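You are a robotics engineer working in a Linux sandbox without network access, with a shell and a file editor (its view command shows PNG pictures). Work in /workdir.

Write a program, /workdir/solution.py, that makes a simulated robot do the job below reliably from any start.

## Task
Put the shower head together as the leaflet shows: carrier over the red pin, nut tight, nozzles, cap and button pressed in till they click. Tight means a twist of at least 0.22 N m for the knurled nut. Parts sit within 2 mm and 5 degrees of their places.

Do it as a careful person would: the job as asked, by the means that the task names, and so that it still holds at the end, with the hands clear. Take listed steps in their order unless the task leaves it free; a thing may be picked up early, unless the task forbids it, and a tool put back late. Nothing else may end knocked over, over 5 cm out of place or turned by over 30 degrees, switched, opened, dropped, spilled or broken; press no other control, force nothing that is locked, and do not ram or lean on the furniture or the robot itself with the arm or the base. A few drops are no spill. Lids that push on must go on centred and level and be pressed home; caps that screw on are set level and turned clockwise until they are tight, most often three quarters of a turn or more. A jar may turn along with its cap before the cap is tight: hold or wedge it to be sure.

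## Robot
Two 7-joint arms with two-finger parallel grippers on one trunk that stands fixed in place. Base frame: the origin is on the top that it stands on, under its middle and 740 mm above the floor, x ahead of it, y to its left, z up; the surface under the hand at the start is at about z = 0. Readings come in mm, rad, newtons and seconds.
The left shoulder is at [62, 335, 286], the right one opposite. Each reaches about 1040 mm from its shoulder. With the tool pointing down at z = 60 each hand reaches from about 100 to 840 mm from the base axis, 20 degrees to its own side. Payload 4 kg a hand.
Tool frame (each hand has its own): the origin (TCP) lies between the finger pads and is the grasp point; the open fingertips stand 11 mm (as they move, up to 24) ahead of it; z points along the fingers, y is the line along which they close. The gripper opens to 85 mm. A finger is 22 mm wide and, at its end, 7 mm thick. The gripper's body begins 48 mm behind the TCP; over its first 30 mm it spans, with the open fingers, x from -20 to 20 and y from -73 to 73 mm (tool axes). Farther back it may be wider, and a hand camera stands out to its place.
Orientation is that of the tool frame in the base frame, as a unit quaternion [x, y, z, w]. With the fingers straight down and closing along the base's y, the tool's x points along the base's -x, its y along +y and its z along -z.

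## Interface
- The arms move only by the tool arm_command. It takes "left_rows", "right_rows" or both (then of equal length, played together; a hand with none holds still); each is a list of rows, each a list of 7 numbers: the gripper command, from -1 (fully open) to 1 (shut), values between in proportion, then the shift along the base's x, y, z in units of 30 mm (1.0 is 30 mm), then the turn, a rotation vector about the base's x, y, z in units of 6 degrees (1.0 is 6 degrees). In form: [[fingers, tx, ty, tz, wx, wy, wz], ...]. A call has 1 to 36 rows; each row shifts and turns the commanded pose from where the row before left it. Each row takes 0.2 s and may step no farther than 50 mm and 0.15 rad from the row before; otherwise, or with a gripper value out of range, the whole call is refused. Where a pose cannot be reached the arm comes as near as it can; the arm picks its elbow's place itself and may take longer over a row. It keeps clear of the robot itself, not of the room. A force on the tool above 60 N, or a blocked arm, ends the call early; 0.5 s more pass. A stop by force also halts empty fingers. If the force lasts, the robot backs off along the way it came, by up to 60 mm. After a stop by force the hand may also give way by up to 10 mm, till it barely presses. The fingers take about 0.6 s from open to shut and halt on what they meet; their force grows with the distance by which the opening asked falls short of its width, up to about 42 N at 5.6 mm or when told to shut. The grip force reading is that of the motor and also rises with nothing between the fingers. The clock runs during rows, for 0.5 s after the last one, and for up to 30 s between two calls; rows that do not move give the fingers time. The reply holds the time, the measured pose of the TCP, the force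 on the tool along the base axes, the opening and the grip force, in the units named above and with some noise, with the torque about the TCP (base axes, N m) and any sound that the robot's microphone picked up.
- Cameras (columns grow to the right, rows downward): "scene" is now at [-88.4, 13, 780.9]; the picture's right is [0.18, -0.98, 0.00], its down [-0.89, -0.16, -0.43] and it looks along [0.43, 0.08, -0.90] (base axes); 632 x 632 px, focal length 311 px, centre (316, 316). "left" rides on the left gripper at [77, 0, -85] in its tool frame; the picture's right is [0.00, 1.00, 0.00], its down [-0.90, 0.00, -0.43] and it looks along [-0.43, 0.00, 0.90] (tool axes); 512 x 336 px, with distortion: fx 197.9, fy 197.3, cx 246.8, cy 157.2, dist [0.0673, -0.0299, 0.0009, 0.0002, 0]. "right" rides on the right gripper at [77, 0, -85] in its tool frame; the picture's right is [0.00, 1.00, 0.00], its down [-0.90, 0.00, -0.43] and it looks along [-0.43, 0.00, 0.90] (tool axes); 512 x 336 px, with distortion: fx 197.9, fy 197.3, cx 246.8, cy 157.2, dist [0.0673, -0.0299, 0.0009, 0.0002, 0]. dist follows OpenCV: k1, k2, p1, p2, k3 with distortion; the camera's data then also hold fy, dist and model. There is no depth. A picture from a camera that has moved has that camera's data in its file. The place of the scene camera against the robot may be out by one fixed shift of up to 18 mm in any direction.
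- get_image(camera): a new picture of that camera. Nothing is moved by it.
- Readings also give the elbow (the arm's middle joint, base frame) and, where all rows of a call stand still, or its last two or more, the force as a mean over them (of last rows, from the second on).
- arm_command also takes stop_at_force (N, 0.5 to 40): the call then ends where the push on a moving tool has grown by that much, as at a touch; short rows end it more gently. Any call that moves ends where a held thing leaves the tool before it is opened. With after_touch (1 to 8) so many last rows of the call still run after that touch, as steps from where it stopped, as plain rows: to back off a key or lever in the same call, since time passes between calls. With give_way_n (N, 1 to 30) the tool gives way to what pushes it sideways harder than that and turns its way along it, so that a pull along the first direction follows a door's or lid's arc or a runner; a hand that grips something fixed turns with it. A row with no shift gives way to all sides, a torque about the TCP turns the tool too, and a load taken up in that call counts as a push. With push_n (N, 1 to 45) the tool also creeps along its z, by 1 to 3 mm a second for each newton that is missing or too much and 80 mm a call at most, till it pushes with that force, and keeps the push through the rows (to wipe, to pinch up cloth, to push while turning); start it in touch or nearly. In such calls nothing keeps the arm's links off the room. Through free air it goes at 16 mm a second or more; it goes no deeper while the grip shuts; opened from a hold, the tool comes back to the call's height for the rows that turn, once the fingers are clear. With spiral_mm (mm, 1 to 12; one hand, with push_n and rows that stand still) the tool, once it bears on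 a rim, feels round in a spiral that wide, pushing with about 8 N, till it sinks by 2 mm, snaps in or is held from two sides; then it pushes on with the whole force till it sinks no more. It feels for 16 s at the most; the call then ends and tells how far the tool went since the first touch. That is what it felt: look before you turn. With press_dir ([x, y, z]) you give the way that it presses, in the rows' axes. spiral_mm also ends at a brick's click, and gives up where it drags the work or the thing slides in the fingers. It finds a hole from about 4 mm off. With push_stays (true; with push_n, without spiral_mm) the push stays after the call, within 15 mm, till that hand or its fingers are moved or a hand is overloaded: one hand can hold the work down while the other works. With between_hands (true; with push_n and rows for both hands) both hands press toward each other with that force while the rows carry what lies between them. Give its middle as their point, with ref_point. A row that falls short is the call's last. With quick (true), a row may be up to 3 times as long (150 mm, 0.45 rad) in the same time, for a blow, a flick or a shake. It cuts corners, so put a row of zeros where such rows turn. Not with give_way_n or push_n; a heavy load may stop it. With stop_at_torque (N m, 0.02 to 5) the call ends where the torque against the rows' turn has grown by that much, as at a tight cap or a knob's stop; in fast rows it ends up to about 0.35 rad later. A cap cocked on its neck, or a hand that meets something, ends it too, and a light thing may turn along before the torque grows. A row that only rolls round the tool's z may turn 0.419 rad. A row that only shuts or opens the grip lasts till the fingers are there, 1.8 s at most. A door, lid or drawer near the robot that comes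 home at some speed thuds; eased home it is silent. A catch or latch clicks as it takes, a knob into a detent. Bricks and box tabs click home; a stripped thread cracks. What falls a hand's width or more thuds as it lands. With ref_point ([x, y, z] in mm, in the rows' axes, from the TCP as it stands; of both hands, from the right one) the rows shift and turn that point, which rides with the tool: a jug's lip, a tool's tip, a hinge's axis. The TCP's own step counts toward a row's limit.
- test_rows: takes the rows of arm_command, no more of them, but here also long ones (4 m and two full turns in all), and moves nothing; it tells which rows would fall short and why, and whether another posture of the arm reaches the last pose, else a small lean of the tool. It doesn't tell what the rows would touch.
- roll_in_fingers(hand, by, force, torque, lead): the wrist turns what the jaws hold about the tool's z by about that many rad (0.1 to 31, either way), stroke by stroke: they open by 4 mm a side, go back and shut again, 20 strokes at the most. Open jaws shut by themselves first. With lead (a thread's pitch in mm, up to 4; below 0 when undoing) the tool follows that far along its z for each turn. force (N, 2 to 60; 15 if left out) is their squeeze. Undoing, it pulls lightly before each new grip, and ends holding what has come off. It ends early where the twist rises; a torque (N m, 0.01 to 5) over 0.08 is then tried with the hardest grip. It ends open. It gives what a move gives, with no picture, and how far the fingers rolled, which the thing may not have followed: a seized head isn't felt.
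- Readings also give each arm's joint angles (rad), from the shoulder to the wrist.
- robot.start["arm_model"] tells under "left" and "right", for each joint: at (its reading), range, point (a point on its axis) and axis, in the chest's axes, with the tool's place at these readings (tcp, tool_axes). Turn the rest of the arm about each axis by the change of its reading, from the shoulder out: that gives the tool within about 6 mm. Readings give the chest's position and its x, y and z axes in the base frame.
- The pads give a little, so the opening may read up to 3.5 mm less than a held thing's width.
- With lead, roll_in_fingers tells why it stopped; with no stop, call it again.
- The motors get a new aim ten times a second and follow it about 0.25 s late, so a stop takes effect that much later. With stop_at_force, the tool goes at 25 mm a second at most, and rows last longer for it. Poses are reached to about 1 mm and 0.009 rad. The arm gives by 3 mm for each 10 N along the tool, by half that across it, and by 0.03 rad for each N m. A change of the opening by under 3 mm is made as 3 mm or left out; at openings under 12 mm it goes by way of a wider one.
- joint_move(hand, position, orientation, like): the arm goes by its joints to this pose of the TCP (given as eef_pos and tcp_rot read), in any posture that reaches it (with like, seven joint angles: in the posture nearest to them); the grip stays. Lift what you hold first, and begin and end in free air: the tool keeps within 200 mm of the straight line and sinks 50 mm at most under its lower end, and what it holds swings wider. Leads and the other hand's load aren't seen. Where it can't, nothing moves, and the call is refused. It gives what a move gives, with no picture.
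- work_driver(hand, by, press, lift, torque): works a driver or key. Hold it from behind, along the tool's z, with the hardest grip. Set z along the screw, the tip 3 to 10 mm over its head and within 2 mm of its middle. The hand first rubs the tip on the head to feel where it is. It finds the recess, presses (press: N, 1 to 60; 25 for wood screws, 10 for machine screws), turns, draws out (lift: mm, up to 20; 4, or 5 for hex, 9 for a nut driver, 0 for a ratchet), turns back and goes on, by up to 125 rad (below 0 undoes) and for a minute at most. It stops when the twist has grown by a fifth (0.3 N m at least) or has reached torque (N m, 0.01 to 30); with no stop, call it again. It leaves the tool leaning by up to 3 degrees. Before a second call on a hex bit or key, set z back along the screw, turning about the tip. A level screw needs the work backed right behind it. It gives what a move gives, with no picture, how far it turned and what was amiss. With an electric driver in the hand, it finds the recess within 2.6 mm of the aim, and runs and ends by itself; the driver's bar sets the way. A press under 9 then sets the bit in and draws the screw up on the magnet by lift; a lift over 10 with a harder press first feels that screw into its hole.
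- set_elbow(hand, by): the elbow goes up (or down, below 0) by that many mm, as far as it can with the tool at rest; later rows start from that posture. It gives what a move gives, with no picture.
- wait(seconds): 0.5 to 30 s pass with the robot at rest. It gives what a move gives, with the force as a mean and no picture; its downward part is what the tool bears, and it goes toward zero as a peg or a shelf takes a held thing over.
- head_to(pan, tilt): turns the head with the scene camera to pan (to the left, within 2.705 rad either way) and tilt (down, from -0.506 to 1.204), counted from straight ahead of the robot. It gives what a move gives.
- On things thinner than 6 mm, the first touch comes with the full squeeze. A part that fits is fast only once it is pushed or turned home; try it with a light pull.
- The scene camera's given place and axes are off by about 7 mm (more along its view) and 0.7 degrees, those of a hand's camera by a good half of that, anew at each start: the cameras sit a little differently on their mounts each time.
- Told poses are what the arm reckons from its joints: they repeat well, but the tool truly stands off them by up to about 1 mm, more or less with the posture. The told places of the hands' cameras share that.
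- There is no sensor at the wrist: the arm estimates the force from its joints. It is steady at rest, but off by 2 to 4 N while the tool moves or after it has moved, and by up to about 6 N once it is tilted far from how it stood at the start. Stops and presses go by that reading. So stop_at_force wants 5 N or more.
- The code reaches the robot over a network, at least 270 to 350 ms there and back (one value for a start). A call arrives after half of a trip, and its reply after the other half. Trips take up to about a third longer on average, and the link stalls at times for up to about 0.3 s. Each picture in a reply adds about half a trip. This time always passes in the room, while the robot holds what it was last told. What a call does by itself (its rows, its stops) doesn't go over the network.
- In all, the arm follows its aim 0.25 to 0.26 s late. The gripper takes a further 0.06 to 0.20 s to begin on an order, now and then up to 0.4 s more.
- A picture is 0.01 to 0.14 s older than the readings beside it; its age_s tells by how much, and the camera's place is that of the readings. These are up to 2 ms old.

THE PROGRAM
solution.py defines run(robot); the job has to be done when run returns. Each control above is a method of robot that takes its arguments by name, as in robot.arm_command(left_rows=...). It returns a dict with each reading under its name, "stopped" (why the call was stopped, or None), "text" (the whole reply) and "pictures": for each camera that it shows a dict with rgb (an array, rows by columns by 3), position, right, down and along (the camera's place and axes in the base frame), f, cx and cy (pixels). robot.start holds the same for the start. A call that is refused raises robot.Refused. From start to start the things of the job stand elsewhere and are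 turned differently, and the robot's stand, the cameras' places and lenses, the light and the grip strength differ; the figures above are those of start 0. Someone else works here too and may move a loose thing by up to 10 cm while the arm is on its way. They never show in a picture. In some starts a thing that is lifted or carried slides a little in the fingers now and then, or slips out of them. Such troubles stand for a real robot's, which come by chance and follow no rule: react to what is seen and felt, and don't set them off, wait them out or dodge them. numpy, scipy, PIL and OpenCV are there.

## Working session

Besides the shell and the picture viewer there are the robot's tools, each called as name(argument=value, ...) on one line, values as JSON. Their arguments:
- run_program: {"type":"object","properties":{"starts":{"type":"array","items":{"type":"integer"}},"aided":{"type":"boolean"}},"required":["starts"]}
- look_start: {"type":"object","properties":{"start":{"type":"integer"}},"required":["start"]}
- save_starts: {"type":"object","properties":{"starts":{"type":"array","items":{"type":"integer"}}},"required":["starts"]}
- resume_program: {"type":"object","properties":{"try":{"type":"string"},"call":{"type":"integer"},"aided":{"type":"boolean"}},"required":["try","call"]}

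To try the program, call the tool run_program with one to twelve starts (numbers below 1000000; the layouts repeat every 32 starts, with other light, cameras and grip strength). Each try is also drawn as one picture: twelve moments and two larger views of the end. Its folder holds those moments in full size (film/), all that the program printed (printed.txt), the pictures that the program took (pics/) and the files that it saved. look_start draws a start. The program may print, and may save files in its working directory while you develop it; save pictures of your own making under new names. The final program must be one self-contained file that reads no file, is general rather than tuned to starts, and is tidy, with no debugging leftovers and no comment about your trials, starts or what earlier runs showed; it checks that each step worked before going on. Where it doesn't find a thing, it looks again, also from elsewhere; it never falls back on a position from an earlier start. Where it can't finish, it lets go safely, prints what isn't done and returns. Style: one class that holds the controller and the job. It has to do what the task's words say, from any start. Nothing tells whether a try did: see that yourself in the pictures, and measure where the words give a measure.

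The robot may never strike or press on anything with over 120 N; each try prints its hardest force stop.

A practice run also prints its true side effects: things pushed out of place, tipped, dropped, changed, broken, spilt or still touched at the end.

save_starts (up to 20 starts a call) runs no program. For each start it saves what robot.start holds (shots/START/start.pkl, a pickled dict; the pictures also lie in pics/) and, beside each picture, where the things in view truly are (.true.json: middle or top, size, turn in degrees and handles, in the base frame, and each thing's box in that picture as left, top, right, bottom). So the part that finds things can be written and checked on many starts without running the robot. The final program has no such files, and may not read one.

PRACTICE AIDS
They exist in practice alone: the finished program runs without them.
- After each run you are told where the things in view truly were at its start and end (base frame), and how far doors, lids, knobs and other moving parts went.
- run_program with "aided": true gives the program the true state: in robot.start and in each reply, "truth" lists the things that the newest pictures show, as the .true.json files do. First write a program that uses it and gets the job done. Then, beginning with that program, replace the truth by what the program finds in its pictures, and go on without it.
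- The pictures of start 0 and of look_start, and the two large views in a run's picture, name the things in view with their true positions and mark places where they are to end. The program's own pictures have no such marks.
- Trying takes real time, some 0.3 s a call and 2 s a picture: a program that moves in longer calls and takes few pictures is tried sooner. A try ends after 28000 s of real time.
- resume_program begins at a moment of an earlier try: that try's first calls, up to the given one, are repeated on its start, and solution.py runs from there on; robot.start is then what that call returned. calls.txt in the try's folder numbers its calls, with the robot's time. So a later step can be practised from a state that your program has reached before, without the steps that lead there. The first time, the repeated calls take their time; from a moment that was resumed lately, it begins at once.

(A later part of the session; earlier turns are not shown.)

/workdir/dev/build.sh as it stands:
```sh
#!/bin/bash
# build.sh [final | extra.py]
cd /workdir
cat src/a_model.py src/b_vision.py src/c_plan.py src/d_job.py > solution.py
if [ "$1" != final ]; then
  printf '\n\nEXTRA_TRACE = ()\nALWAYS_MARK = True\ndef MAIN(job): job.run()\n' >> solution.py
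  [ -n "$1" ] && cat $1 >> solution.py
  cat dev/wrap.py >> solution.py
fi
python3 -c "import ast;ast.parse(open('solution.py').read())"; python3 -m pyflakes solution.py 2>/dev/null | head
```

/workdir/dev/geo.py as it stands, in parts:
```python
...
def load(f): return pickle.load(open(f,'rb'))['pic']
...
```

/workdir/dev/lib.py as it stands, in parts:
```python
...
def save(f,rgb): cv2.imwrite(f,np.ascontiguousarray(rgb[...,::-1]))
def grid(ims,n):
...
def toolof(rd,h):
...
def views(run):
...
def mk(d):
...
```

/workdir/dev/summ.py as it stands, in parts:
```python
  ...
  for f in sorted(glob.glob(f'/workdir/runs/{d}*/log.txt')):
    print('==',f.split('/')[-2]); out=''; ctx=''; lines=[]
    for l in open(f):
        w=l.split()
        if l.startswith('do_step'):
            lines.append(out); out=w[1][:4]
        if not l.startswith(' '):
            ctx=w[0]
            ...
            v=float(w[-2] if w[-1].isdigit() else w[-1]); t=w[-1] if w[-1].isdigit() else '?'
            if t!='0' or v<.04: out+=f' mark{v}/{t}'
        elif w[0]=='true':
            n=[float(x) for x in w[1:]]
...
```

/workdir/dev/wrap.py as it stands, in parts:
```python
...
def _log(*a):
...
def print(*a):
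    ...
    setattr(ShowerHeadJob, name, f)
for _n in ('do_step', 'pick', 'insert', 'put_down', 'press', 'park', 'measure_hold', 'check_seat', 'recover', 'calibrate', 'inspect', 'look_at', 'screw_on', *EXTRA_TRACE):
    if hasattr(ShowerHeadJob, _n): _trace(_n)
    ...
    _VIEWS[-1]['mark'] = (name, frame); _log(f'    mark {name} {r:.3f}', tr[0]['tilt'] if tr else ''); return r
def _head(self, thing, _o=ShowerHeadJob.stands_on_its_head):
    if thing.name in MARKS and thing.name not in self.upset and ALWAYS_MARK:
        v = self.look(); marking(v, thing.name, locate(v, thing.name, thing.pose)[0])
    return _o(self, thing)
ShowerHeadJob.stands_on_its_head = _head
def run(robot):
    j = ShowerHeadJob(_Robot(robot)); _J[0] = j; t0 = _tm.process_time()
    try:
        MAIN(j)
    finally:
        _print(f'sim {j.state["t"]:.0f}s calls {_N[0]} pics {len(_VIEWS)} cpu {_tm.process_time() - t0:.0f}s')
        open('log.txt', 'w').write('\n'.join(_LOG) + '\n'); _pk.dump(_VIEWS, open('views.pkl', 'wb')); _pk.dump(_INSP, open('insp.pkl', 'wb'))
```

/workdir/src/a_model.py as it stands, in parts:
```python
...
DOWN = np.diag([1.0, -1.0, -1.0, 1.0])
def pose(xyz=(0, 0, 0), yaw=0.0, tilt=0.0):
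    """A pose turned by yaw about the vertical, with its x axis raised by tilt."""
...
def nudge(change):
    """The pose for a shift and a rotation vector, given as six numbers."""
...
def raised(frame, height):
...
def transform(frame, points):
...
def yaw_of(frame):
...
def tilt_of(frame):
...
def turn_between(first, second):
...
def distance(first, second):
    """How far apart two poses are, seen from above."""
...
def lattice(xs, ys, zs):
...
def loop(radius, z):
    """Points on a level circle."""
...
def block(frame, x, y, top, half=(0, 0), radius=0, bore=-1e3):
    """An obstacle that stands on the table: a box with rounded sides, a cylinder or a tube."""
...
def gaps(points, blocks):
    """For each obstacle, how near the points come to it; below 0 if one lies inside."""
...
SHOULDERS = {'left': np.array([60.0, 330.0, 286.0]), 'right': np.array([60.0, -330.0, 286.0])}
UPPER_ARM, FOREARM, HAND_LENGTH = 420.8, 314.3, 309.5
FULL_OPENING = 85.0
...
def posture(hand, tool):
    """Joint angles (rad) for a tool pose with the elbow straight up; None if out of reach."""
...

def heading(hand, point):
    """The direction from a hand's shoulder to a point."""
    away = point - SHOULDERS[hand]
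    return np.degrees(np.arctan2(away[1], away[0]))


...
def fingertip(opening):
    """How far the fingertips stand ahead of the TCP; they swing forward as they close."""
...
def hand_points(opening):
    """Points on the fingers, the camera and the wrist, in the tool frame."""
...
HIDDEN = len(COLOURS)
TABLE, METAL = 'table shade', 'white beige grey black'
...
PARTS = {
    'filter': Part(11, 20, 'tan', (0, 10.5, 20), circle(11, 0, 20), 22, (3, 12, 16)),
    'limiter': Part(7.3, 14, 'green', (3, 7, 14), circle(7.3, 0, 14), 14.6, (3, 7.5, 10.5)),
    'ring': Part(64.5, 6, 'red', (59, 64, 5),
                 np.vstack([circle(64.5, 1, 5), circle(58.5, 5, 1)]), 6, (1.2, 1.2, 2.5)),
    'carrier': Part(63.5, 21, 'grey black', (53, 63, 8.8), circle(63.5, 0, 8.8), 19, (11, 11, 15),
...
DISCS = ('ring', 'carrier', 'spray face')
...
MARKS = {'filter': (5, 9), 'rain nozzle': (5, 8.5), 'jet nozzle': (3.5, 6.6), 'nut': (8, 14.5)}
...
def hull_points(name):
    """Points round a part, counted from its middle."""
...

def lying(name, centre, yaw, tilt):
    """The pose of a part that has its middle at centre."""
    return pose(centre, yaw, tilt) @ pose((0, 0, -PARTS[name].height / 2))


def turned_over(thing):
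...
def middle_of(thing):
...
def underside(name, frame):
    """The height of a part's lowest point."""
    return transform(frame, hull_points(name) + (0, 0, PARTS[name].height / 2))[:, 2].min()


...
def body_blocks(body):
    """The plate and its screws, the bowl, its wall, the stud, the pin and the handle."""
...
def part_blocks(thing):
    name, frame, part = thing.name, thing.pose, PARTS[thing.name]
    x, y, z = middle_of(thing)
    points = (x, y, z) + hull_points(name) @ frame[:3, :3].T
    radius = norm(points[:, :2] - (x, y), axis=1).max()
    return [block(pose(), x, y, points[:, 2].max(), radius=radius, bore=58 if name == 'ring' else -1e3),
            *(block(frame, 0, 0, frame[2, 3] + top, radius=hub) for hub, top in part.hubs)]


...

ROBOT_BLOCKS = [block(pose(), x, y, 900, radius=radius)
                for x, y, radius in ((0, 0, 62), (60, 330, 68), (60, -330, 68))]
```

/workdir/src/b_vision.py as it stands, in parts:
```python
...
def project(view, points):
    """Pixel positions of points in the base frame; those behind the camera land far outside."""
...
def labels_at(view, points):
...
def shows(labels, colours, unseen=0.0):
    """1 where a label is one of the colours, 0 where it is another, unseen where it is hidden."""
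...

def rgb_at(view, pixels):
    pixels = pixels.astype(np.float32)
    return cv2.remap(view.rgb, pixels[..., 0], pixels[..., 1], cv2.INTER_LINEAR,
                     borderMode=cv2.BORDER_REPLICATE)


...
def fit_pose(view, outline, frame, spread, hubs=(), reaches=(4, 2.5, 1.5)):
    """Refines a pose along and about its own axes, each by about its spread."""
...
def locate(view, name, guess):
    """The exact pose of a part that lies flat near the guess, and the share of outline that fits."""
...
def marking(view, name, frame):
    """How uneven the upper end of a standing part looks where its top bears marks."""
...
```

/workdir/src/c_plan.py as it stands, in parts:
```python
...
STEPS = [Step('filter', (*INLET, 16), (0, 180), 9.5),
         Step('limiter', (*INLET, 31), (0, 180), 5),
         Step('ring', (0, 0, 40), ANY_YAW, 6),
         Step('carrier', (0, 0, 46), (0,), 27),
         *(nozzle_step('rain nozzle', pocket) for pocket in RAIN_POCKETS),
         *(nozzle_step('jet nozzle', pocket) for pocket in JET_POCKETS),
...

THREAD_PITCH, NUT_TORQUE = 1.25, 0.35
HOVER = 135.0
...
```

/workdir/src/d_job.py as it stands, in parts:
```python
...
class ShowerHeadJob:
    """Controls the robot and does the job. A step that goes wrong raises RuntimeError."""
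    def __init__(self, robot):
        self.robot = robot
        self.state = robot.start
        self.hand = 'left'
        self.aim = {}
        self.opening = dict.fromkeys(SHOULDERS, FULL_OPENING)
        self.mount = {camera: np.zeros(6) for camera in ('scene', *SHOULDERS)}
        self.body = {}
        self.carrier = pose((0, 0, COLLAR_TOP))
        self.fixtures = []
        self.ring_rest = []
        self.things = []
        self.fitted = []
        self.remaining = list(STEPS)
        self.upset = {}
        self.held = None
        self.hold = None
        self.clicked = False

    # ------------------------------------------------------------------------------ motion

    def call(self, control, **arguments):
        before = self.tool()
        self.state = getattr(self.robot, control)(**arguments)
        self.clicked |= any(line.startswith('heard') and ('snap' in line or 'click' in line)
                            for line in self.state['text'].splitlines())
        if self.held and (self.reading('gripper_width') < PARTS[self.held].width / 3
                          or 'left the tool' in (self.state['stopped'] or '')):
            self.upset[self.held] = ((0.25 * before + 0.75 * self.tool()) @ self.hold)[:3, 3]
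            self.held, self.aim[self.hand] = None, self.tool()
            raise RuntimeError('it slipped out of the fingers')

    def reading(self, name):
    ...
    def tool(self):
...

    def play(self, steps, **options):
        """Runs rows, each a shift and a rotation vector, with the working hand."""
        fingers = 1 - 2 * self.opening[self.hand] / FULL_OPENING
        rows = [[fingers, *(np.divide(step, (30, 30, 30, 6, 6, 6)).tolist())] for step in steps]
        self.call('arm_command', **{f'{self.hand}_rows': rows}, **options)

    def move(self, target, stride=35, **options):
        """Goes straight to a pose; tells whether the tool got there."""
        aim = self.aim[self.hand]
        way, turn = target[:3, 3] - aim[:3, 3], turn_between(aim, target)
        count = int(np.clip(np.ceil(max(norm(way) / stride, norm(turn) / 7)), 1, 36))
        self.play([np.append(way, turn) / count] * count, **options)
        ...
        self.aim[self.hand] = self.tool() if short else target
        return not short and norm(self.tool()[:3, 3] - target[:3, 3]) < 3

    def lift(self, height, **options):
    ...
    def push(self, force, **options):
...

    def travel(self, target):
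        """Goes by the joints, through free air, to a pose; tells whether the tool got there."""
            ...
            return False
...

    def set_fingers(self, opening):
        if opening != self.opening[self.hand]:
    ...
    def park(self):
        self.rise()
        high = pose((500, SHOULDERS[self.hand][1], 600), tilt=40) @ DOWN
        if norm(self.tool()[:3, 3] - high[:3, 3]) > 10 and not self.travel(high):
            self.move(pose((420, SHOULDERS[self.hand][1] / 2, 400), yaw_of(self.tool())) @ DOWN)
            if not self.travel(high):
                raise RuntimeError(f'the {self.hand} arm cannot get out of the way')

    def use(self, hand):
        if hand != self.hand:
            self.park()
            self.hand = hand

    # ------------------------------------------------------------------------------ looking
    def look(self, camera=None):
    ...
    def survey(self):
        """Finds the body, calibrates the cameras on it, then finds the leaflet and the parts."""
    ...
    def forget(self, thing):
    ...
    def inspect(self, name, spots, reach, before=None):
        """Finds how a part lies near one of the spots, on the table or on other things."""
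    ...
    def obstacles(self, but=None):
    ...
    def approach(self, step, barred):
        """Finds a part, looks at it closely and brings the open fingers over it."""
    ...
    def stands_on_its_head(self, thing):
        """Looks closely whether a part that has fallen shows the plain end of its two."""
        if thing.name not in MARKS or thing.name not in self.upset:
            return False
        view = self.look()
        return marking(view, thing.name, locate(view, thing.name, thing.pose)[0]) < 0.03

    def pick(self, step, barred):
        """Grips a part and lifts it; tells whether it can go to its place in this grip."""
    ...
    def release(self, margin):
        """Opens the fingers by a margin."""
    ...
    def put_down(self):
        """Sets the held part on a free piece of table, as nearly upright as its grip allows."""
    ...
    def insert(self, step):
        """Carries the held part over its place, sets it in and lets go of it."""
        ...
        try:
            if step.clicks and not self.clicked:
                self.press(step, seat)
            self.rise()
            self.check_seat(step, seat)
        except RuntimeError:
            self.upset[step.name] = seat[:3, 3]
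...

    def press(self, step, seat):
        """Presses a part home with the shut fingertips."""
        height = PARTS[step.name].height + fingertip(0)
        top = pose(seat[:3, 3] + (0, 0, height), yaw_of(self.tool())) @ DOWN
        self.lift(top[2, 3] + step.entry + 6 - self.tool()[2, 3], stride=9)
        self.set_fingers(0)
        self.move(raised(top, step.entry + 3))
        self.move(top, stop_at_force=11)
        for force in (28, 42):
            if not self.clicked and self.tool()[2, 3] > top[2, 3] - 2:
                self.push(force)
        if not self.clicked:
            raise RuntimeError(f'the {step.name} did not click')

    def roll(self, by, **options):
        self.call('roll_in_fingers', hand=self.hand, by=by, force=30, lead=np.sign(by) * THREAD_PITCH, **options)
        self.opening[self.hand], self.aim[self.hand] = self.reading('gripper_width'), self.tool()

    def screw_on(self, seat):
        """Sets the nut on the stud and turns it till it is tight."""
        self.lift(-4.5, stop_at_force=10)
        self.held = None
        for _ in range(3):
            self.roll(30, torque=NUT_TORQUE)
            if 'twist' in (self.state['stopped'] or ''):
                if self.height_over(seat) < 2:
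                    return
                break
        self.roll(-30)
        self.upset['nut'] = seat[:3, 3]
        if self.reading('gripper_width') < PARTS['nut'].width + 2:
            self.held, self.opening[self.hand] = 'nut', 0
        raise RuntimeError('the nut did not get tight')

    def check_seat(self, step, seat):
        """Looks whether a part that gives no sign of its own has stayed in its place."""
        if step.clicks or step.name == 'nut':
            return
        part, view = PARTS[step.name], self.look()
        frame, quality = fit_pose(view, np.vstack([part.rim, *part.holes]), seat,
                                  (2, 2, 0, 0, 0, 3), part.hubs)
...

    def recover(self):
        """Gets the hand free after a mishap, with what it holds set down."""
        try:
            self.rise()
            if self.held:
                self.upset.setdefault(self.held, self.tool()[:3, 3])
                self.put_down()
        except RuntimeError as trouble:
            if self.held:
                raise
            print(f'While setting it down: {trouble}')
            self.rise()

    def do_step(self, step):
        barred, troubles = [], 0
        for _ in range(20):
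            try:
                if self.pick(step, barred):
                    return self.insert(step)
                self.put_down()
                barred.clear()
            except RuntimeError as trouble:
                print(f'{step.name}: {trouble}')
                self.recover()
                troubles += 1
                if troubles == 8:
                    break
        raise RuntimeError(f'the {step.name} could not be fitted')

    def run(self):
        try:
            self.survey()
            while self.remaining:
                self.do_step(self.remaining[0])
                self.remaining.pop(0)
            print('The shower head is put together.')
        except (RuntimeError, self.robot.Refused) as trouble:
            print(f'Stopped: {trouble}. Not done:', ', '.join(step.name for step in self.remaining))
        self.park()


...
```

```bash
cd /workdir; for r in 017_start7 018_start37; do echo == $r; grep -B7 -A2 "pop" runs/$r/log.txt | cut -c1-190; done; cat > /tmp/a.py <<'E'
exec(open('/workdir/dev/lib.py').read())
for r in ('017_start7','018_start37'):
  V=pickle.load(open(f'/workdir/runs/{r}/views.pkl','rb'))
  for i in range(len(V)-12,len(V)):
    print(i,V[i]['n'],V[i]['cam'],[(t['name'][:4],*map(int,t['centre']),t.get('tilt')) for t in V[i]['truth'] or [] if 'nozzle' in t['name'] and 'carr' not in t['name'] and t['centre'][2]>30])
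E
python3 /tmp/a.py | cut -c1-200
```

```text
== 017_start7
  c364 792s l arm_c  [314.3   1.  117.6 -45.2   0. ] F [ 0 -2  2] w 29.4    err [-0.   0.3 -0.2]
check_hold
  c365 look left #90
    true 0.7 0.2 -0.3 0
    odd knurled nut[322.0, -14.0, 73.0]/152
    fit [-1.19  0.    0.    0.    0.    0.  ] q0.79
  c366 793s l arm_c  [314.4   0.9 113.6 -45.2   0.1] F [0 0 6] w 29.4    err [0.1 0.2 1.8]
  c367 795s l arm_c {'stop_at_force': 11} [315.1  -0.1 113.1 -45.2   0. ] F [0 0 3] w 29.4  STOP stopped in row 1 (left hand): the force on the tool changed by as much as was as ['heard: pop
    height_over 10.50
  c368 812s l arm_c {'push_n': 12, 'spiral_mm': 3} [318.1  -0.5 107.7 -45.8   0.5] F [-1  0  9] w 29.4   ['the left tool went since the first touch: [3.3, -0.8, -5.1]']
== 018_start37
  c288 491s r arm_c  [886.3 -75.5 133.6  15.2  53.9] F [-2 -1 -2] w 35.2    err [ 0.3 -0.2 -1.4]
check_hold
  c289 look right #71
    true 0.7 -1.3 0.0 0
    fit [ 0.78  0.42  0.28  0.01 -0.18  0.01] q0.96
put_down
  c290 look scene #72
  c291 499s r joint  [365.1 129.8 135.2  56.2  53.9] F [-2 -1 -4] w 34.8 q [ 1.   0.6 -0.   2.3 -0.  -0.8  0. ]  ['heard: pop']
  c292 500s r arm_c  [415.  204.6  69.2  56.2  53.9] F [-1 -3 -2] w 34.8    err [ 0.1  0.1 -0.1]
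  c293 502s r arm_c  [415.3 204.5  53.6  56.2  53.9] F [-2 -2  0] w 34.8    err [ 0.4 -0.   1.3]
94 388 left [('rain', 315, -40, 59, 0), ('jet ', 316, 40, 58, 0), ('rain', 281, 20, 58, 0), ('jet ', 281, -20, 58, 0), ('rain', 350, 19, 58, 0), ('jet ', 350, -21, 58, 0)]
95 391 left [('rain', 315, -40, 59, 0), ('jet ', 316, 40, 58, 0), ('rain', 281, 20, 58, 0), ('jet ', 281, -20, 58, 0), ('rain', 350, 19, 58, 0), ('jet ', 350, -21, 58, 0)]
96 404 left [('rain', 315, -41, 59, 0), ('jet ', 316, 39, 58, 0), ('rain', 281, 20, 58, 0), ('jet ', 281, -20, 58, 0), ('rain', 350, 19, 58, 0), ('jet ', 350, -21, 58, 0)]
97 408 right [('rain', 315, -41, 59, 0), ('jet ', 316, 39, 58, 0), ('rain', 281, 20, 58, 0), ('jet ', 281, -20, 58, 0), ('rain', 350, 19, 58, 0), ('jet ', 350, -21, 58, 0)]
98 413 right [('rain', 315, -41, 59, 0), ('jet ', 316, 39, 58, 0), ('rain', 281, 20, 58, 0), ('jet ', 281, -20, 58, 0), ('rain', 350, 19, 58, 0), ('jet ', 350, -21, 58, 0)]
99 416 right [('rain', 315, -41, 59, 0), ('jet ', 316, 39, 58, 0), ('rain', 281, 20, 58, 0), ('jet ', 281, -20, 58, 0), ('rain', 350, 19, 58, 0), ('jet ', 350, -21, 58, 0)]
100 419 scene [('rain', 315, -41, 59, 0), ('jet ', 316, 39, 58, 0), ('rain', 281, 20, 58, 0), ('jet ', 281, -20, 58, 0), ('rain', 350, 19, 58, 0), ('jet ', 350, -21, 58, 0)]
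101 422 right [('rain', 315, -41, 59, 0), ('jet ', 316, 39, 58, 0), ('rain', 281, 20, 58, 0), ('jet ', 281, -20, 58, 0), ('rain', 350, 19, 58, 0), ('jet ', 350, -21, 58, 0)]
102 427 right [('rain', 315, -41, 59, 0), ('jet ', 316, 39, 58, 0), ('rain', 281, 20, 58, 0), ('jet ', 281, -20, 58, 0), ('rain', 350, 19, 58, 0), ('jet ', 350, -21, 58, 0)]
103 430 right [('rain', 315, -41, 59, 0), ('jet ', 316, 39, 58, 0), ('rain', 281, 20, 58, 0), ('jet ', 281, -20, 58, 0), ('rain', 350, 19, 58, 0), ('jet ', 350, -21, 58, 0)]
104 433 right [('rain', 315, -41, 59, 0), ('jet ', 316, 39, 58, 0), ('rain', 281, 20, 58, 0), ('jet ', 281, -20, 58, 0), ('rain', 350, 19, 58, 0), ('jet ', 350, -21, 58, 0)]
105 445 right [('rain', 315, -41, 59, 0), ('jet ', 316, 39, 58, 0), ('rain', 281, 20, 58, 0), ('jet ', 281, -20, 58, 0), ('rain', 350, 19, 58, 0), ('jet ', 350, -21, 58, 0)]
81 330 right [('rain', 560, 35, 58, 0), ('jet ', 580, 69, 58, 0), ('rain', 620, 0, 58, 0), ('jet ', 640, 35, 58, 0), ('rain', 620, 70, 59, 0), ('jet ', 580, 0, 58, 0)]
82 337 right [('rain', 560, 35, 58, 0), ('jet ', 580, 69, 58, 0), ('rain', 620, 0, 58, 0), ('jet ', 640, 35, 58, 0), ('rain', 620, 70, 59, 0), ('jet ', 580, 0, 58, 0)]
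83 340 right [('rain', 560, 35, 58, 0), ('jet ', 580, 69, 58, 0), ('rain', 620, 0, 58, 0), ('jet ', 640, 35, 58, 0), ('rain', 620, 70, 59, 0), ('jet ', 580, 0, 58, 0)]
84 345 right [('rain', 560, 35, 58, 0), ('jet ', 580, 69, 58, 0), ('rain', 620, 0, 58, 0), ('jet ', 640, 35, 58, 0), ('rain', 620, 70, 59, 0), ('jet ', 580, 0, 58, 0)]
85 348 right [('rain', 560, 35, 58, 0), ('jet ', 580, 69, 58, 0), ('rain', 620, 0, 58, 0), ('jet ', 640, 35, 58, 0), ('rain', 620, 70, 59, 0), ('jet ', 580, 0, 58, 0)]
86 351 right [('rain', 560, 35, 58, 0), ('jet ', 580, 69, 58, 0), ('rain', 620, 0, 58, 0), ('jet ', 640, 35, 58, 0), ('rain', 620, 70, 59, 0), ('jet ', 580, 0, 58, 0)]
87 362 right [('rain', 560, 35, 58, 0), ('jet ', 580, 69, 58, 0), ('rain', 620, 0, 58, 0), ('jet ', 640, 35, 58, 0), ('rain', 620, 70, 59, 0), ('jet ', 580, 0, 58, 0)]
88 365 right [('rain', 560, 35, 58, 0), ('jet ', 580, 69, 58, 0), ('rain', 620, 0, 58, 0), ('jet ', 640, 35, 58, 0), ('rain', 620, 70, 59, 0), ('jet ', 580, 0, 58, 0)]
89 370 right [('rain', 560, 35, 58, 0), ('jet ', 580, 69, 58, 0), ('rain', 620, 0, 58, 0), ('jet ', 640, 35, 58, 0), ('rain', 620, 70, 59, 0), ('jet ', 580, 0, 58, 0)]
90 373 right [('rain', 560, 35, 58, 0), ('jet ', 580, 69, 58, 0), ('rain', 620, 0, 58, 0), ('jet ', 640, 35, 58, 0), ('rain', 620, 70, 59, 0), ('jet ', 580, 0, 58, 0)]
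91 376 right [('rain', 560, 35, 58, 0), ('jet ', 580, 69, 58, 0), ('rain', 620, 0, 58, 0), ('jet ', 640, 35, 58, 0), ('rain', 620, 70, 59, 0), ('jet ', 580, 0, 58, 0)]
92 387 right [('rain', 560, 35, 58, 0), ('jet ', 580, 69, 58, 0), ('rain', 620, 0, 58, 0), ('jet ', 640, 35, 58, 0), ('rain', 620, 70, 59, 0), ('jet ', 580, 0, 58, 0)]
```

```bash
cd /workdir; cat > /tmp/a.py <<'E'
exec(open('/workdir/dev/lib.py').read())
def forward(hand, angles):
    side = 1 if hand == 'left' else -1
    frame = pose(SHOULDERS[hand])
    for angle, axis, length in zip(angles, (-side, 0, S3*side, 0, side, 0, side), (0, UPPER_ARM, 0, FOREARM, 0, HAND_LENGTH, 0)):
        frame = frame @ nudge((0, 0, 0, 0, 0 if axis else np.degrees(angle), axis * np.degrees(angle))) @ pose((0, 0, length))
    return frame @ pose(yaw=180)
s=pickle.load(open('/workdir/shots/0/start.pkl','rb'))
for S3 in (1,-1):
  for h in SHOULDERS: print(S3,h,forward(h,s[h+'_joint angles'])[:3,3]-s[h+'_eef_pos'], turn_between(forward(h,s[h+'_joint angles']),toolof(s,h)))
print(s['arm_model']['left'] if 0 else [(j['range']) for j in s['arm_model']['left']['joints']] if 'joints' in s['arm_model']['left'] else s['arm_model']['left'].keys())
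A=pose((885,-70.3,136.2),11.6,54.1)@DOWN; B=pose((362,127.3,135.4),56.7,54)@DOWN
G=pose((973.8,-50.8,43.4),11.8,54.1)@DOWN; hold=inv(G)@pose((986,-48,0))
S3=1
qa=posture('right',pose((889,-77.6,134.8),14.7,54.1)@DOWN); qb=posture('right',B); print(qa,posture('right',A),qb)
for qa in (np.array([.3,1,.1,1.2,1.4,0,-1.4]),posture('right',A)):
  for u in np.linspace(0,1,11):
    T=forward('right',qa+(qb-qa)*u); P=transform(T@hold,loop(68.5,0)); k=P[:,2].argmin()
    print(T[:3,3].round(),(T@hold)[:3,3].round(),round(tilt_of(T@hold)),P[k].round())
E
python3 /tmp/a.py
```

```text
1 left [ 3.3  -1.4  -1.27] [0.   0.03 0.11]
1 right [ -4.4  -12.88  -6.51] [0.06 0.06 0.18]
-1 left [ 79.64 237.78   8.17] [-13.26   5.56 -33.13]
-1 right [-576.88   80.8   201.58] [ -30.01   84.85 -120.14]
dict_keys(['at', 'range', 'point', 'axis', 'slides', 'tcp', 'tool_axes'])
[ 0.31  1.03  0.    1.16 -1.56 -0.04  1.52] [ 0.35  1.03  0.    1.16  1.52  0.12 -1.61] [ 0.99  0.62  0.    2.35  0.01 -0.78 -0.  ]
[ 896. -132.  149.] [ 909. -132.  105.] 5 [890. -67. 100.]
[839. -62. 128.] [849. -60.  84.] 4 [895.  -9.  79.]
[779.  -1. 115.] [785.   5.  70.] 5 [853.  15.  64.]
[716.  52. 108.] [720.  59.  64.] 8 [788.  55.  55.]
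[653.  94. 107.] [656. 104.  63.] 9 [721.  87.  52.]
[593. 125. 109.] [594. 137.  65.] 10 [659. 117.  54.]
[536. 146. 114.] [537. 159.  70.] 10 [600. 135.  58.]
[484. 156. 119.] [485. 169.  76.] 9 [546. 140.  65.]
[437. 156. 125.] [439. 169.  82.] 7 [500. 138.  73.]
[396. 147. 130.] [400. 159.  87.] 4 [460. 125.  82.]
[362. 127. 135.] [369. 138.  92.] 0 [407. 195.  92.]
[885. -70. 136.] [897. -68.  93.] 0 [966. -68.  93.]
[821.  -8. 111.] [829.  -3.  67.] 5 [897. -12.  61.]
[754.  47.  96.] [758.  53.  52.] 9 [825.  44.  41.]
[687.  92.  89.] [688. 100.  45.] 12 [754.  90.  30.]
[622. 127.  89.] [620. 137.  44.] 14 [686. 125.  28.]
[561. 152.  93.] [559. 163.  49.] 14 [624. 149.  32.]
[507. 167. 100.] [504. 179.  57.] 14 [569. 165.  40.]
[459. 171. 109.] [458. 184.  65.] 12 [522. 165.  51.]
[420. 166. 118.] [420. 179.  74.] 9 [484. 158.  63.]
[387. 151. 127.] [390. 164.  83.] 5 [454. 139.  77.]
[362. 127. 135.] [369. 138.  92.] 0 [407. 195.  92.]
```

```bash
cd /workdir; cat dev/t_seat.py; cat > dev/t_seat2.py <<'E'
exec(open('/workdir/dev/lib.py').read())
import collections
R=collections.defaultdict(list)
for r in sorted(glob.glob('/workdir/runs/02[2-9]*')):
    V=pickle.load(open(r+'/views.pkl','rb')); k=0; names=['filter','limiter','ring','carrier','spray face']
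    C=[d for d in V if 'check_seat' in d['stack']]
    if len(C)!=5: continue
    carrier=None
    for n,d in zip(names,C):
        v=mk(d); part=PARTS[n]; st=[s for s in STEPS if s.name==n][0]
        seat=d['body']@(carrier if st.on_carrier else pose())@pose(st.place)
        spread=(2,2,1.5,1.5,1.5,3) if n in DISCS else (2,2,0,0,0,0)
        F,q=fit_pose(v,np.vstack([part.rim,*part.holes]),seat,spread,part.hubs)
        if n=='carrier': carrier=inv(d['body'])@fit_pose(v,np.vstack([part.rim,*part.holes]),seat,(2,2,0,0,0,3),part.hubs)[0]
        lab=labels_at(v,transform(F,loop(np.mean(part.band[:2]),part.band[2]))); col=shows(lab[lab!=HIDDEN],part.colour).mean()
        R[n].append(f"{distance(F,seat):.1f}/{F[2,3]-seat[2,3]:.1f}/{tilt_of(F):.1f}/q{q:.2f}/c{col:.2f}")
for n in R: print(n,*R[n])
E
python3 dev/t_seat2.py; for n in filter "rain nozzle" "jet nozzle" nut; do echo "$n:" $(grep -h "mark $n" runs/022*/log.txt | awk '{print $(NF-1)}'); done
```

```text
exec(open('/workdir/dev/lib.py').read())
import collections
R=collections.defaultdict(list)
for f in sorted(glob.glob('/workdir/runs/01[678]*/views.pkl')):
    V=[d for d in pickle.load(open(f,'rb')) if 'check_seat' in d['stack']]; r=f.split('/')[-2][4:]
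    for d,step in zip(V,STEPS[:4]):
        v=mk(d); part=PARTS[step.name]; seat=d['body']@pose(step.place)
        if step.name in DISCS:
            F,q=fit_pose(v,np.vstack([part.rim,*part.holes]),seat,(2,2,3,3,3,2),part.hubs)
        else: F,q=fit_pose(v,circle(part.radius,part.height),seat,(2,2,0,0,0,0))
        i,o,z=part.band; sh=shows(labels_at(v,transform(seat,loop((i+2*o)/3,z))),part.colour,np.nan)
        D=inv(seat)@F; R[step.name].append(f'{r}:{D[0,3]:.1f},{D[1,3]:.1f},{D[2,3]:.1f} t{tilt_of(D):.1f} q{q:.2f} c{np.nanmean(sh):.2f}')
for k in R: print(k,' | '.join(R[k]).replace('start',''))
filter 0.8/0.0/0.0/q0.88/c1.00 0.6/0.0/0.0/q0.84/c1.00 0.8/0.0/0.0/q0.64/c1.00 0.1/0.0/0.0/q0.72/c1.00 0.5/0.0/0.0/q0.92/c1.00 0.2/0.0/0.0/q0.76/c1.00
limiter 0.4/0.0/0.0/q0.65/c0.67 0.9/0.0/0.0/q1.00/c1.00 1.0/0.0/0.0/q0.85/c1.00 1.1/0.0/0.0/q0.75/c1.00 0.3/0.0/0.0/q0.95/c1.00 0.5/0.0/0.0/q0.95/c1.00
ring 0.5/0.8/1.7/q0.88/c1.00 0.3/0.5/0.9/q0.88/c1.00 1.3/1.3/2.5/q0.82/c1.00 0.5/0.9/0.9/q0.85/c1.00 0.2/0.3/1.0/q0.84/c1.00 0.2/1.1/1.7/q0.82/c1.00
carrier 0.3/-0.3/0.6/q0.96/c1.00 1.1/-0.3/0.7/q0.92/c1.00 0.6/-0.8/0.8/q0.95/c1.00 0.7/-0.2/0.6/q0.96/c1.00 0.5/-0.6/0.8/q0.97/c1.00 1.0/-0.7/0.6/q0.93/c1.00
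spray face 0.3/0.2/0.1/q0.76/c1.00 0.2/-0.3/0.1/q0.74/c1.00 0.8/0.1/0.2/q0.78/c1.00 0.6/0.1/0.3/q0.80/c1.00 0.7/0.3/0.2/q0.74/c1.00 0.4/-0.1/0.3/q0.78/c1.00
filter: 0.231 0.304 0.226 0.213 0.266 0.278
rain nozzle: 0.068 0.067 0.065 0.104 nozzle 0.106 0.106 0.153 0.079 0.071 0.147 0.151 0.142 0.077 0.076 0.078 0.037 0.039 0.037
jet nozzle: 0.053 0.047 0.053 0.068 0.074 0.076 0.059 0.063 0.058 0.091 0.102 0.104 0.054 0.052 0.062 0.032 0.031 0.031
nut: 0.504 0.517 0.568 0.577 0.341 0.572
```

```bash
cd /workdir; cat > /tmp/a.py <<'E'
exec(open('/workdir/dev/lib.py').read())
ims=[]
for s in (39,7):
    V=pickle.load(open(f'/workdir/runs/022_start{s}/views.pkl','rb')); seen=set()
    for d in V:
        if 'mark' in d and d['mark'][0] not in seen:
            n,F=d['mark']; seen.add(n); v=mk(d)
            g=lattice(np.linspace(-19,19,150),np.linspace(-19,19,150),PARTS[n].height).reshape(150,150,3)
            ims.append((rgb_at(v,project(v,transform(F,g)))*255).astype(np.uint8))
save('v/a.png',grid(ims,4))
E
python3 /tmp/a.py
```

```text
(no output)
```

View /workdir/v/a.png

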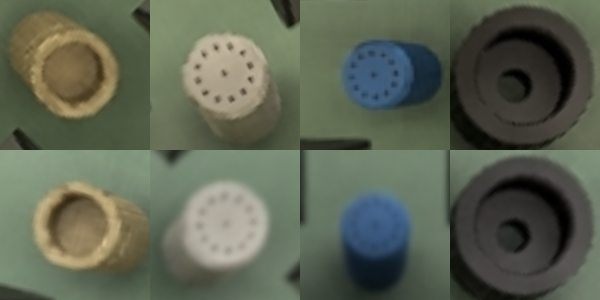

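```bash
cd /workdir; cat dev/x_flip.py; cp -r src src_v2; python3 - <<'E'
import re
def sub(path, old, new, count=1):
    s=open(path).read()
    assert s.count(old)>=1, (path, old)
    open(path,'w').write(s.replace(old,new,count))
A='src/a_model.py'; D='src/d_job.py'
sub(A,'''def heading(hand, point):''','''def tool_at(hand, angles):
    """The tool pose for some joint angles (rad)."""
    side = 1 if hand == 'left' else -1
    azimuth, lift, swivel, elbow, twist, bend, roll = np.degrees(angles)
    return (pose(SHOULDERS[hand], -side * azimuth, -lift)
            @ pose((0, 0, UPPER_ARM), side * swivel, -elbow)
            @ pose((0, 0, FOREARM), side * twist, -bend)
            @ pose((0, 0, HAND_LENGTH), side * roll + 180))


def summit(start, goal, rise):
    """The posture halfway between two others, raised at the shoulder by rise (rad)."""
    return (start + goal) / 2 - (0, rise, 0, 0, 0, 0, 0)


def rise_between(hand, start, goal, points, blocks):
    """The rise that a joint move needs halfway, so that the tool's points clear the obstacles."""
    def room(angles):
        return gaps(transform(tool_at(hand, angles), points), blocks)

    needed = np.minimum(room(start), room(goal)).clip(None, 25) - 6
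    lacks = {}
    for rise in (0, 0.12, 0.25, 0.4):
        way = np.linspace([start, goal], summit(start, goal, rise), 12).reshape(-1, 7)
        lacks[rise] = max(np.max(needed - room(angles)) for angles in way)
        if lacks[rise] < 0:
            break
    return min(lacks, key=lacks.get)


def heading(hand, point):''')
s=open(D).read()
a=s.index('    def travel(self, target):'); b=s.index('    def set_fingers(')
s=s[:a]+'''    def swing(self, target, angles):
        """One joint move; tells whether the robot took it on."""
        try:
            self.call('joint_move', hand=self.hand, position=target[:3, 3].tolist(),
                      orientation=Rotation.from_matrix(target[:3, :3]).as_quat().tolist(),
                      like=angles.tolist())
        except self.robot.Refused:
            return False
        self.aim[self.hand] = target if self.is_at(target) else self.tool()
        return True

    def travel(self, target):
        """Goes by the joints to a pose, in an arc over the work; tells whether it got there."""
        goal, points = posture(self.hand, target), hand_points(self.opening[self.hand])
        if goal is None:
            return False
        if self.held:
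            points = np.vstack([points, transform(self.hold, outer_points(self.held))])
        blocks = [LOOSE_PARTS, *self.fixtures]
        blocks += [block(body, 0, 0, 90, radius=75) for body in self.body.values()]
        for _ in range(4):
            start = np.array(self.reading('joint angles'))
            rise = rise_between(self.hand, start, goal, points, blocks)
            if not rise and self.swing(target, goal):
                return self.is_at(target)
            top = summit(start, goal, max(rise, 0.12))
            if not self.swing(tool_at(self.hand, top), top) or self.state['stopped']:
                break
        return False

'''+s[b:]
open(D,'w').write(s)
sub(D,'''        return not short and norm(self.tool()[:3, 3] - target[:3, 3]) < 3
''','''        return not short and self.is_at(target)
''')
sub(D,'''    def play(self, steps, **options):''','''    def is_at(self, target):
        return not self.state['stopped'] and norm(self.tool()[:3, 3] - target[:3, 3]) < 3

    def play(self, steps, **options):''')
sub(D,'''        fingers = 1 - 2 * self.opening[self.hand] / FULL_OPENING
''','''        fingers = max(1 - 2 * self.opening[self.hand] / FULL_OPENING, -1)
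''')
sub(A,'''ROBOT_BLOCKS = [''','''LOOSE_PARTS = block(pose(), 0, 0, 45, radius=3000)
ROBOT_BLOCKS = [''')
sub(A,'''def lying(name, centre, yaw, tilt):''','''def outer_points(name):
    """Points round a part in its own frame."""
    return hull_points(name) + (0, 0, PARTS[name].height / 2)


def lying(name, centre, yaw, tilt):''')
sub(A,'''transform(frame, hull_points(name) + (0, 0, PARTS[name].height / 2))[:, 2].min()''','''transform(frame, outer_points(name))[:, 2].min()''')
sub(A,'''    name, frame, part = thing.name, thing.pose, PARTS[thing.name]
    x, y, z = middle_of(thing)
    points = (x, y, z) + hull_points(name) @ frame[:3, :3].T
    radius = norm(points[:, :2] - (x, y), axis=1).max()
    return [block(pose(), x, y, points[:, 2].max(), radius=radius, bore=58 if name == 'ring' else -1e3),
            *(block(frame, 0, 0, frame[2, 3] + top, radius=hub) for hub, top in part.hubs)]''','''    name, frame, (x, y, _) = thing.name, thing.pose, middle_of(thing)
    points = transform(frame, outer_points(name))
    radius = norm(points[:, :2] - (x, y), axis=1).max()
    bore = 58 if name == 'ring' else -1e3
    return [block(pose(), x, y, points[:, 2].max(), radius=radius, bore=bore),
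            *(block(frame, 0, 0, frame[2, 3] + top, radius=hub) for hub, top in PARTS[name].hubs)]''')
# sounds
sub(D,'''        self.clicked |= any(line.startswith('heard') and ('snap' in line or 'click' in line)
                            for line in self.state['text'].splitlines())
''','''        heard = ' '.join(line for line in self.state['text'].splitlines()
                         if line.startswith('heard'))
        self.clicked |= 'snap' in heard or 'click' in heard
        self.popped += heard.count('pop')
''')
sub(D,'''        self.clicked = False

    # ---''','''        self.clicked = False
        self.popped = 0
        self.marks = {}

    # ---''')
s=open(D).read()
a=s.index('    def press(self, step, seat):'); b=s.index('    def recover(self):')
s=s[:a]+'''    def press(self, step, seat):
        """Presses a part home with the shut fingertips; tells whether it clicked."""
        height = PARTS[step.name].height + fingertip(0)
        top = pose(seat[:3, 3] + (0, 0, height), yaw_of(self.tool())) @ DOWN
        self.lift(top[2, 3] + step.entry + 6 - self.tool()[2, 3], stride=9)
        self.set_fingers(0)
        self.move(raised(top, step.entry + 3))
        self.move(top, stop_at_force=11)
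        for force in (28, 42):
            if not self.clicked and self.tool()[2, 3] > top[2, 3] - 2:
                self.push(force)
        return self.clicked

    def secure(self):
        """Presses the push fits again if one of them was heard to come loose."""
        for step, thing in zip(STEPS, self.fitted):
            above = pose((*thing.pose[:2, 3], HOVER + 10), heading(self.hand, thing.pose[:3, 3]))
            if self.popped and step.clicks and self.travel(above @ DOWN):
                self.clicked = False
                self.popped -= self.press(step, thing.pose)
                self.rise()

    def roll(self, by, **options):
        """Turns the nut in the fingers, following its thread; gives the angle (rad)."""
        self.call('roll_in_fingers', hand=self.hand, by=by, force=30,
                  lead=THREAD_PITCH if by > 0 else -THREAD_PITCH, **options)
        self.opening[self.hand], self.aim[self.hand] = self.reading('gripper_width'), self.tool()
        return self.state['fingers rolled']

    def screw_on(self, seat):
        """Sets the nut on the stud and turns it till it is tight; takes it off if it binds."""
        self.lift(-4.5, stop_at_force=10)
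        self.held, turned = None, 0
        for _ in range(3):
            turned += self.roll(30, torque=NUT_TORQUE)
            if 'twist' in (self.state['stopped'] or ''):
                if turned > LEAST_NUT_TURN:
                    return
                break
        self.upset['nut'] = seat[:3, 3]
        for _ in range(3):
            self.roll(-30)
            if self.reading('gripper_width') < PARTS['nut'].width + 2:
                self.held, self.opening[self.hand] = 'nut', 0
                break
        raise RuntimeError('the nut did not get tight')

    def check_seat(self, step, seat):
        """Looks whether a part that gives no sign of its own has stayed in its place."""
        part, view = PARTS[step.name], self.look()
        spread = (2, 2, 1.5, 1.5, 1.5, 3) if step.name in DISCS else (2, 2, 0, 0, 0, 0)
        outline = np.vstack([part.rim, *part.holes])
        frame, quality = fit_pose(view, outline, seat, spread, part.hubs)
        share = colour_share(view, step.name, frame, part.colour)
        if (min(quality, share) < (0.55 if step.name in DISCS else 0.3)
                or norm(frame[:3, 3] - seat[:3, 3]) > 3.5):
            raise RuntimeError(f'the {step.name} does not lie in its place')
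        if step.name == 'carrier':
            frame, _ = fit_pose(view, outline, seat, (2, 2, 0, 0, 0, 3), part.hubs)
            self.carrier = inv(self.body[self.hand]) @ frame

'''+s[b:]
a=s.index('    def recover(self):')
s=s[:a]+'''    def recover(self):
        """Gets the hand free after a mishap, with what it holds set down."""
        for _ in range(2):
            try:
                self.rise()
                if self.held:
                    self.upset.setdefault(self.held, self.tool()[:3, 3])
                    self.put_down()
                return
            except (RuntimeError, self.robot.Refused) as trouble:
                print(f'While getting free: {trouble}')

    def do_step(self, step):
        barred, troubles = [], 0
        for _ in range(24):
            try:
                self.secure()
                if self.pick(step, barred):
                    return self.insert(step)
                self.put_down()
                barred.clear()
            except (RuntimeError, self.robot.Refused) as trouble:
                print(f'{step.name}: {trouble}')
                self.recover()
                troubles += 1
                if troubles == 8:
                    break
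        raise RuntimeError(f'the {step.name} could not be fitted')

    def run(self):
        try:
            self.survey()
            while self.remaining:
                self.do_step(self.remaining[0])
                self.remaining.pop(0)
            self.secure()
            print('A push fit may be loose.' if self.popped else 'The shower head is put together.')
        except (RuntimeError, self.robot.Refused) as trouble:
            print(f'Stopped: {trouble}. Not done:', ', '.join(step.name for step in self.remaining))
        if not self.park():
            print(f'The {self.hand} arm could not be moved out of the way.')


def run(robot):
    ShowerHeadJob(robot).run()
'''
open(D,'w').write(s)
sub(D,'''            if step.clicks and not self.clicked:
                self.press(step, seat)
            self.rise()
            self.check_seat(step, seat)
''','''            if step.clicks and not (self.clicked or self.press(step, seat)):
                raise RuntimeError(f'the {step.name} did not click')
            self.rise()
            if not step.clicks and step.name != 'nut':
                self.check_seat(step, seat)
''')
sub(D,'''        self.rise()
        high = pose((500, SHOULDERS[self.hand][1], 600), tilt=40) @ DOWN
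        if norm(self.tool()[:3, 3] - high[:3, 3]) > 10 and not self.travel(high):
            self.move(pose((420, SHOULDERS[self.hand][1] / 2, 400), yaw_of(self.tool())) @ DOWN)
            if not self.travel(high):
                raise RuntimeError(f'the {self.hand} arm cannot get out of the way')

    def use(self, hand):
        if hand != self.hand:
            self.park()
            self.hand = hand
''','''        """Takes the working hand up and aside; tells whether it got there."""
        self.rise()
        high = pose((500, SHOULDERS[self.hand][1], 600), tilt=40) @ DOWN
        if norm(self.tool()[:3, 3] - high[:3, 3]) < 10 or self.travel(high):
            return True
        self.lift(200)
        return self.travel(high)

    def use(self, hand):
        if hand != self.hand and not self.park():
            raise RuntimeError(f'the {self.hand} arm cannot get out of the way')
        self.hand = hand
''')
sub(D,'''                self.rise()
                return
        raise RuntimeError(f'there is no room to put the {self.held} down')
''','''                return self.rise()
        self.move(raised(self.aim[self.hand], -underside(self.held, self.tool() @ self.hold)),
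                  stop_at_force=10)
        self.upset[self.held] = (self.tool() @ self.hold)[:3, 3]
        self.release(13)
        self.rise()
''')
sub(D,'''        """Looks closely whether a part that has fallen shows the plain end of its two."""
        if thing.name not in MARKS or thing.name not in self.upset:
            return False
        view = self.look()
        return marking(view, thing.name, locate(view, thing.name, thing.pose)[0]) < 0.03
''','''        """Looks closely at a standing part: whether a fall has left its plain end on top."""
        if thing.name not in MARKS:
            return False
        view, key = self.look(), (self.hand, thing.name)
        if colour_share(view, thing.name, thing.pose, TABLE) > 0.5:
            raise RuntimeError(f'the {thing.name} is no longer where it was')
        mark = marking(view, thing.name, locate(view, thing.name, thing.pose)[0])
        if thing.name not in self.upset:
            self.marks[key] = mark
        return mark < 0.55 * self.marks.get(key, 0.05)
''')
sub('src/b_vision.py','''def rgb_at(view, pixels):''','''def colour_share(view, name, frame, colours):
    """How much of what the camera sees of a part's top shows one of the colours."""
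    inner, outer, z = PARTS[name].band
    labels = labels_at(view, transform(frame, loop((inner + 2 * outer) / 3, z)))
    return shows(labels, colours).sum() / max(np.sum(labels != HIDDEN), 1)


def rgb_at(view, pixels):''')
sub('src/c_plan.py','THREAD_PITCH, NUT_TORQUE = 1.25, 0.35','''# The nut is tight at NUT_TORQUE (N m); if it gets there within LEAST_NUT_TURN (rad), it binds.
THREAD_PITCH, NUT_TORQUE, LEAST_NUT_TURN = 1.25, 0.35, 10.0''')
W='dev/wrap.py'
s=open(W).read(); a=s.index('def _head('); b=s.index('def run(robot):'); s=s[:a]+'''_rb = rise_between
def rise_between(*a):
    r = _rb(*a)
    if r: _log('    arc', r)
    return r
'''+s[b:]
s=s.replace("'screw_on', *EXTRA","'screw_on', 'drag_out', *EXTRA")
open(W,'w').write(s)
sub('dev/summ.py',"            if t!='0' or v<.04: out","            if t!='0' or v<.03: out")
sub('dev/summ.py',"        elif w[0]=='true':","        elif w[0]=='arc': arcs+=1\n        elif w[0]=='true':")
sub('dev/summ.py',"lines=[]\n","lines=[]; arcs=0\n")
sub('dev/summ.py',"    lines.append(out)\n    plain","    lines.append(out+f' arcs{arcs}')\n    plain")
E
cat > /tmp/a.py <<'E'
exec(open('/workdir/dev/lib.py').read())
s=pickle.load(open('/workdir/shots/0/start.pkl','rb'))
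for h in SHOULDERS: print(h,tool_at(h,s[h+'_joint angles'])[:3,3]-s[h+'_eef_pos'], turn_between(tool_at(h,s[h+'_joint angles']),toolof(s,h)))
B=pose((362,127.3,135.4),56.7,54)@DOWN; G=pose((973.8,-50.8,43.4),11.8,54.1)@DOWN; hold=inv(G)@pose((986,-48,0)); body=pose((600,35,0),-90)
t=time.time(); print(rise_between('right',np.array([.3,1,.1,1.2,1.4,0,-1.4]),posture('right',B),np.vstack([hand_points(0),transform(hold,outer_points('spray face'))]),[LOOSE_PARTS,*body_blocks(body),block(body,0,0,90,radius=75)]),time.time()-t)
E
python3 /tmp/a.py; dev/build.sh
```

```text
def MAIN(job):
    job.survey()
    for name in ('filter', 'limiter', 'rain nozzle', 'jet nozzle', 'nut', 'cap', 'button'):
        step = [s for s in STEPS if s.name == name][0]
        _log('do_step', name)
        job.remaining = [step]
        try:
            thing = job.find(name)
            job.things = [t for t in job.things if t.name != name or t is thing] + [t._replace(name='cap' if name != 'cap' else 'nut') for t in job.things if t.name == name and t is not thing and 'nozzle' in name]
            job.upset[name] = middle_of(thing)
            for k in range(3):
                thing = job.inspect(name, middle_of(thing), 35, thing)
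                views = job.look_at(middle_of(thing), [(77, 0)], 0)
                job.move(raised(job.aim[job.hand], -70)); job.look(); job.rise()
                if k == 2: break
                if k == 0 or k == 1 and frame0[:3, 2] @ thing.pose[:3, 2] < 0:
                    job.forget(thing); thing = thing._replace(pose=thing.pose @ pose((0, 0, PARTS[name].height), 0, 180)); job.things.append(thing)
                job.pick(step, []); job.put_down(); thing = job.things[-1]; frame0 = thing.pose
                _log('    placed', _p6(thing.pose), tilt_of(thing.pose))
        except RuntimeError as e:
            print(name, e); job.recover()
    job.park()
left [ 3.3  -1.4  -1.27] [0.   0.03 0.11]
right [ -4.4  -12.88  -6.51] [0.06 0.06 0.18]
0.12 0.011517047882080078
```

```bash
cd /workdir; cat > dev/x_flip.py <<'E'
def MAIN(job):
    job.survey()
    for name in ('filter', 'rain nozzle', 'jet nozzle', 'nut', 'cap', 'button'):
        step = [s for s in STEPS if s.name == name][0]
        _log('do_step', name)
        job.remaining = [step]
        try:
            thing, _ = job.approach(step, []); job.rise()
            job.forget(thing); job.things.append(turned_over(thing)._replace(score=5.0))
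            for k in range(2):
                job.pick(step, []); job.put_down(); thing = job.things[-1]
                if name in ('cap', 'button'):
                    seen = job.inspect(name, [middle_of(thing)], 35, thing); job.forget(seen)
                    thing = turned_over(seen)._replace(score=5.0, inspected=False); job.things.append(thing)
            if name not in ('cap', 'button'):
                job.approach(step, []); job.rise()
        except RuntimeError as e:
            print(name, e); job.recover()
    print(list(job.state.keys()))
    job.park()
E
dev/build.sh dev/x_flip.py
```

```text
(no output)
```

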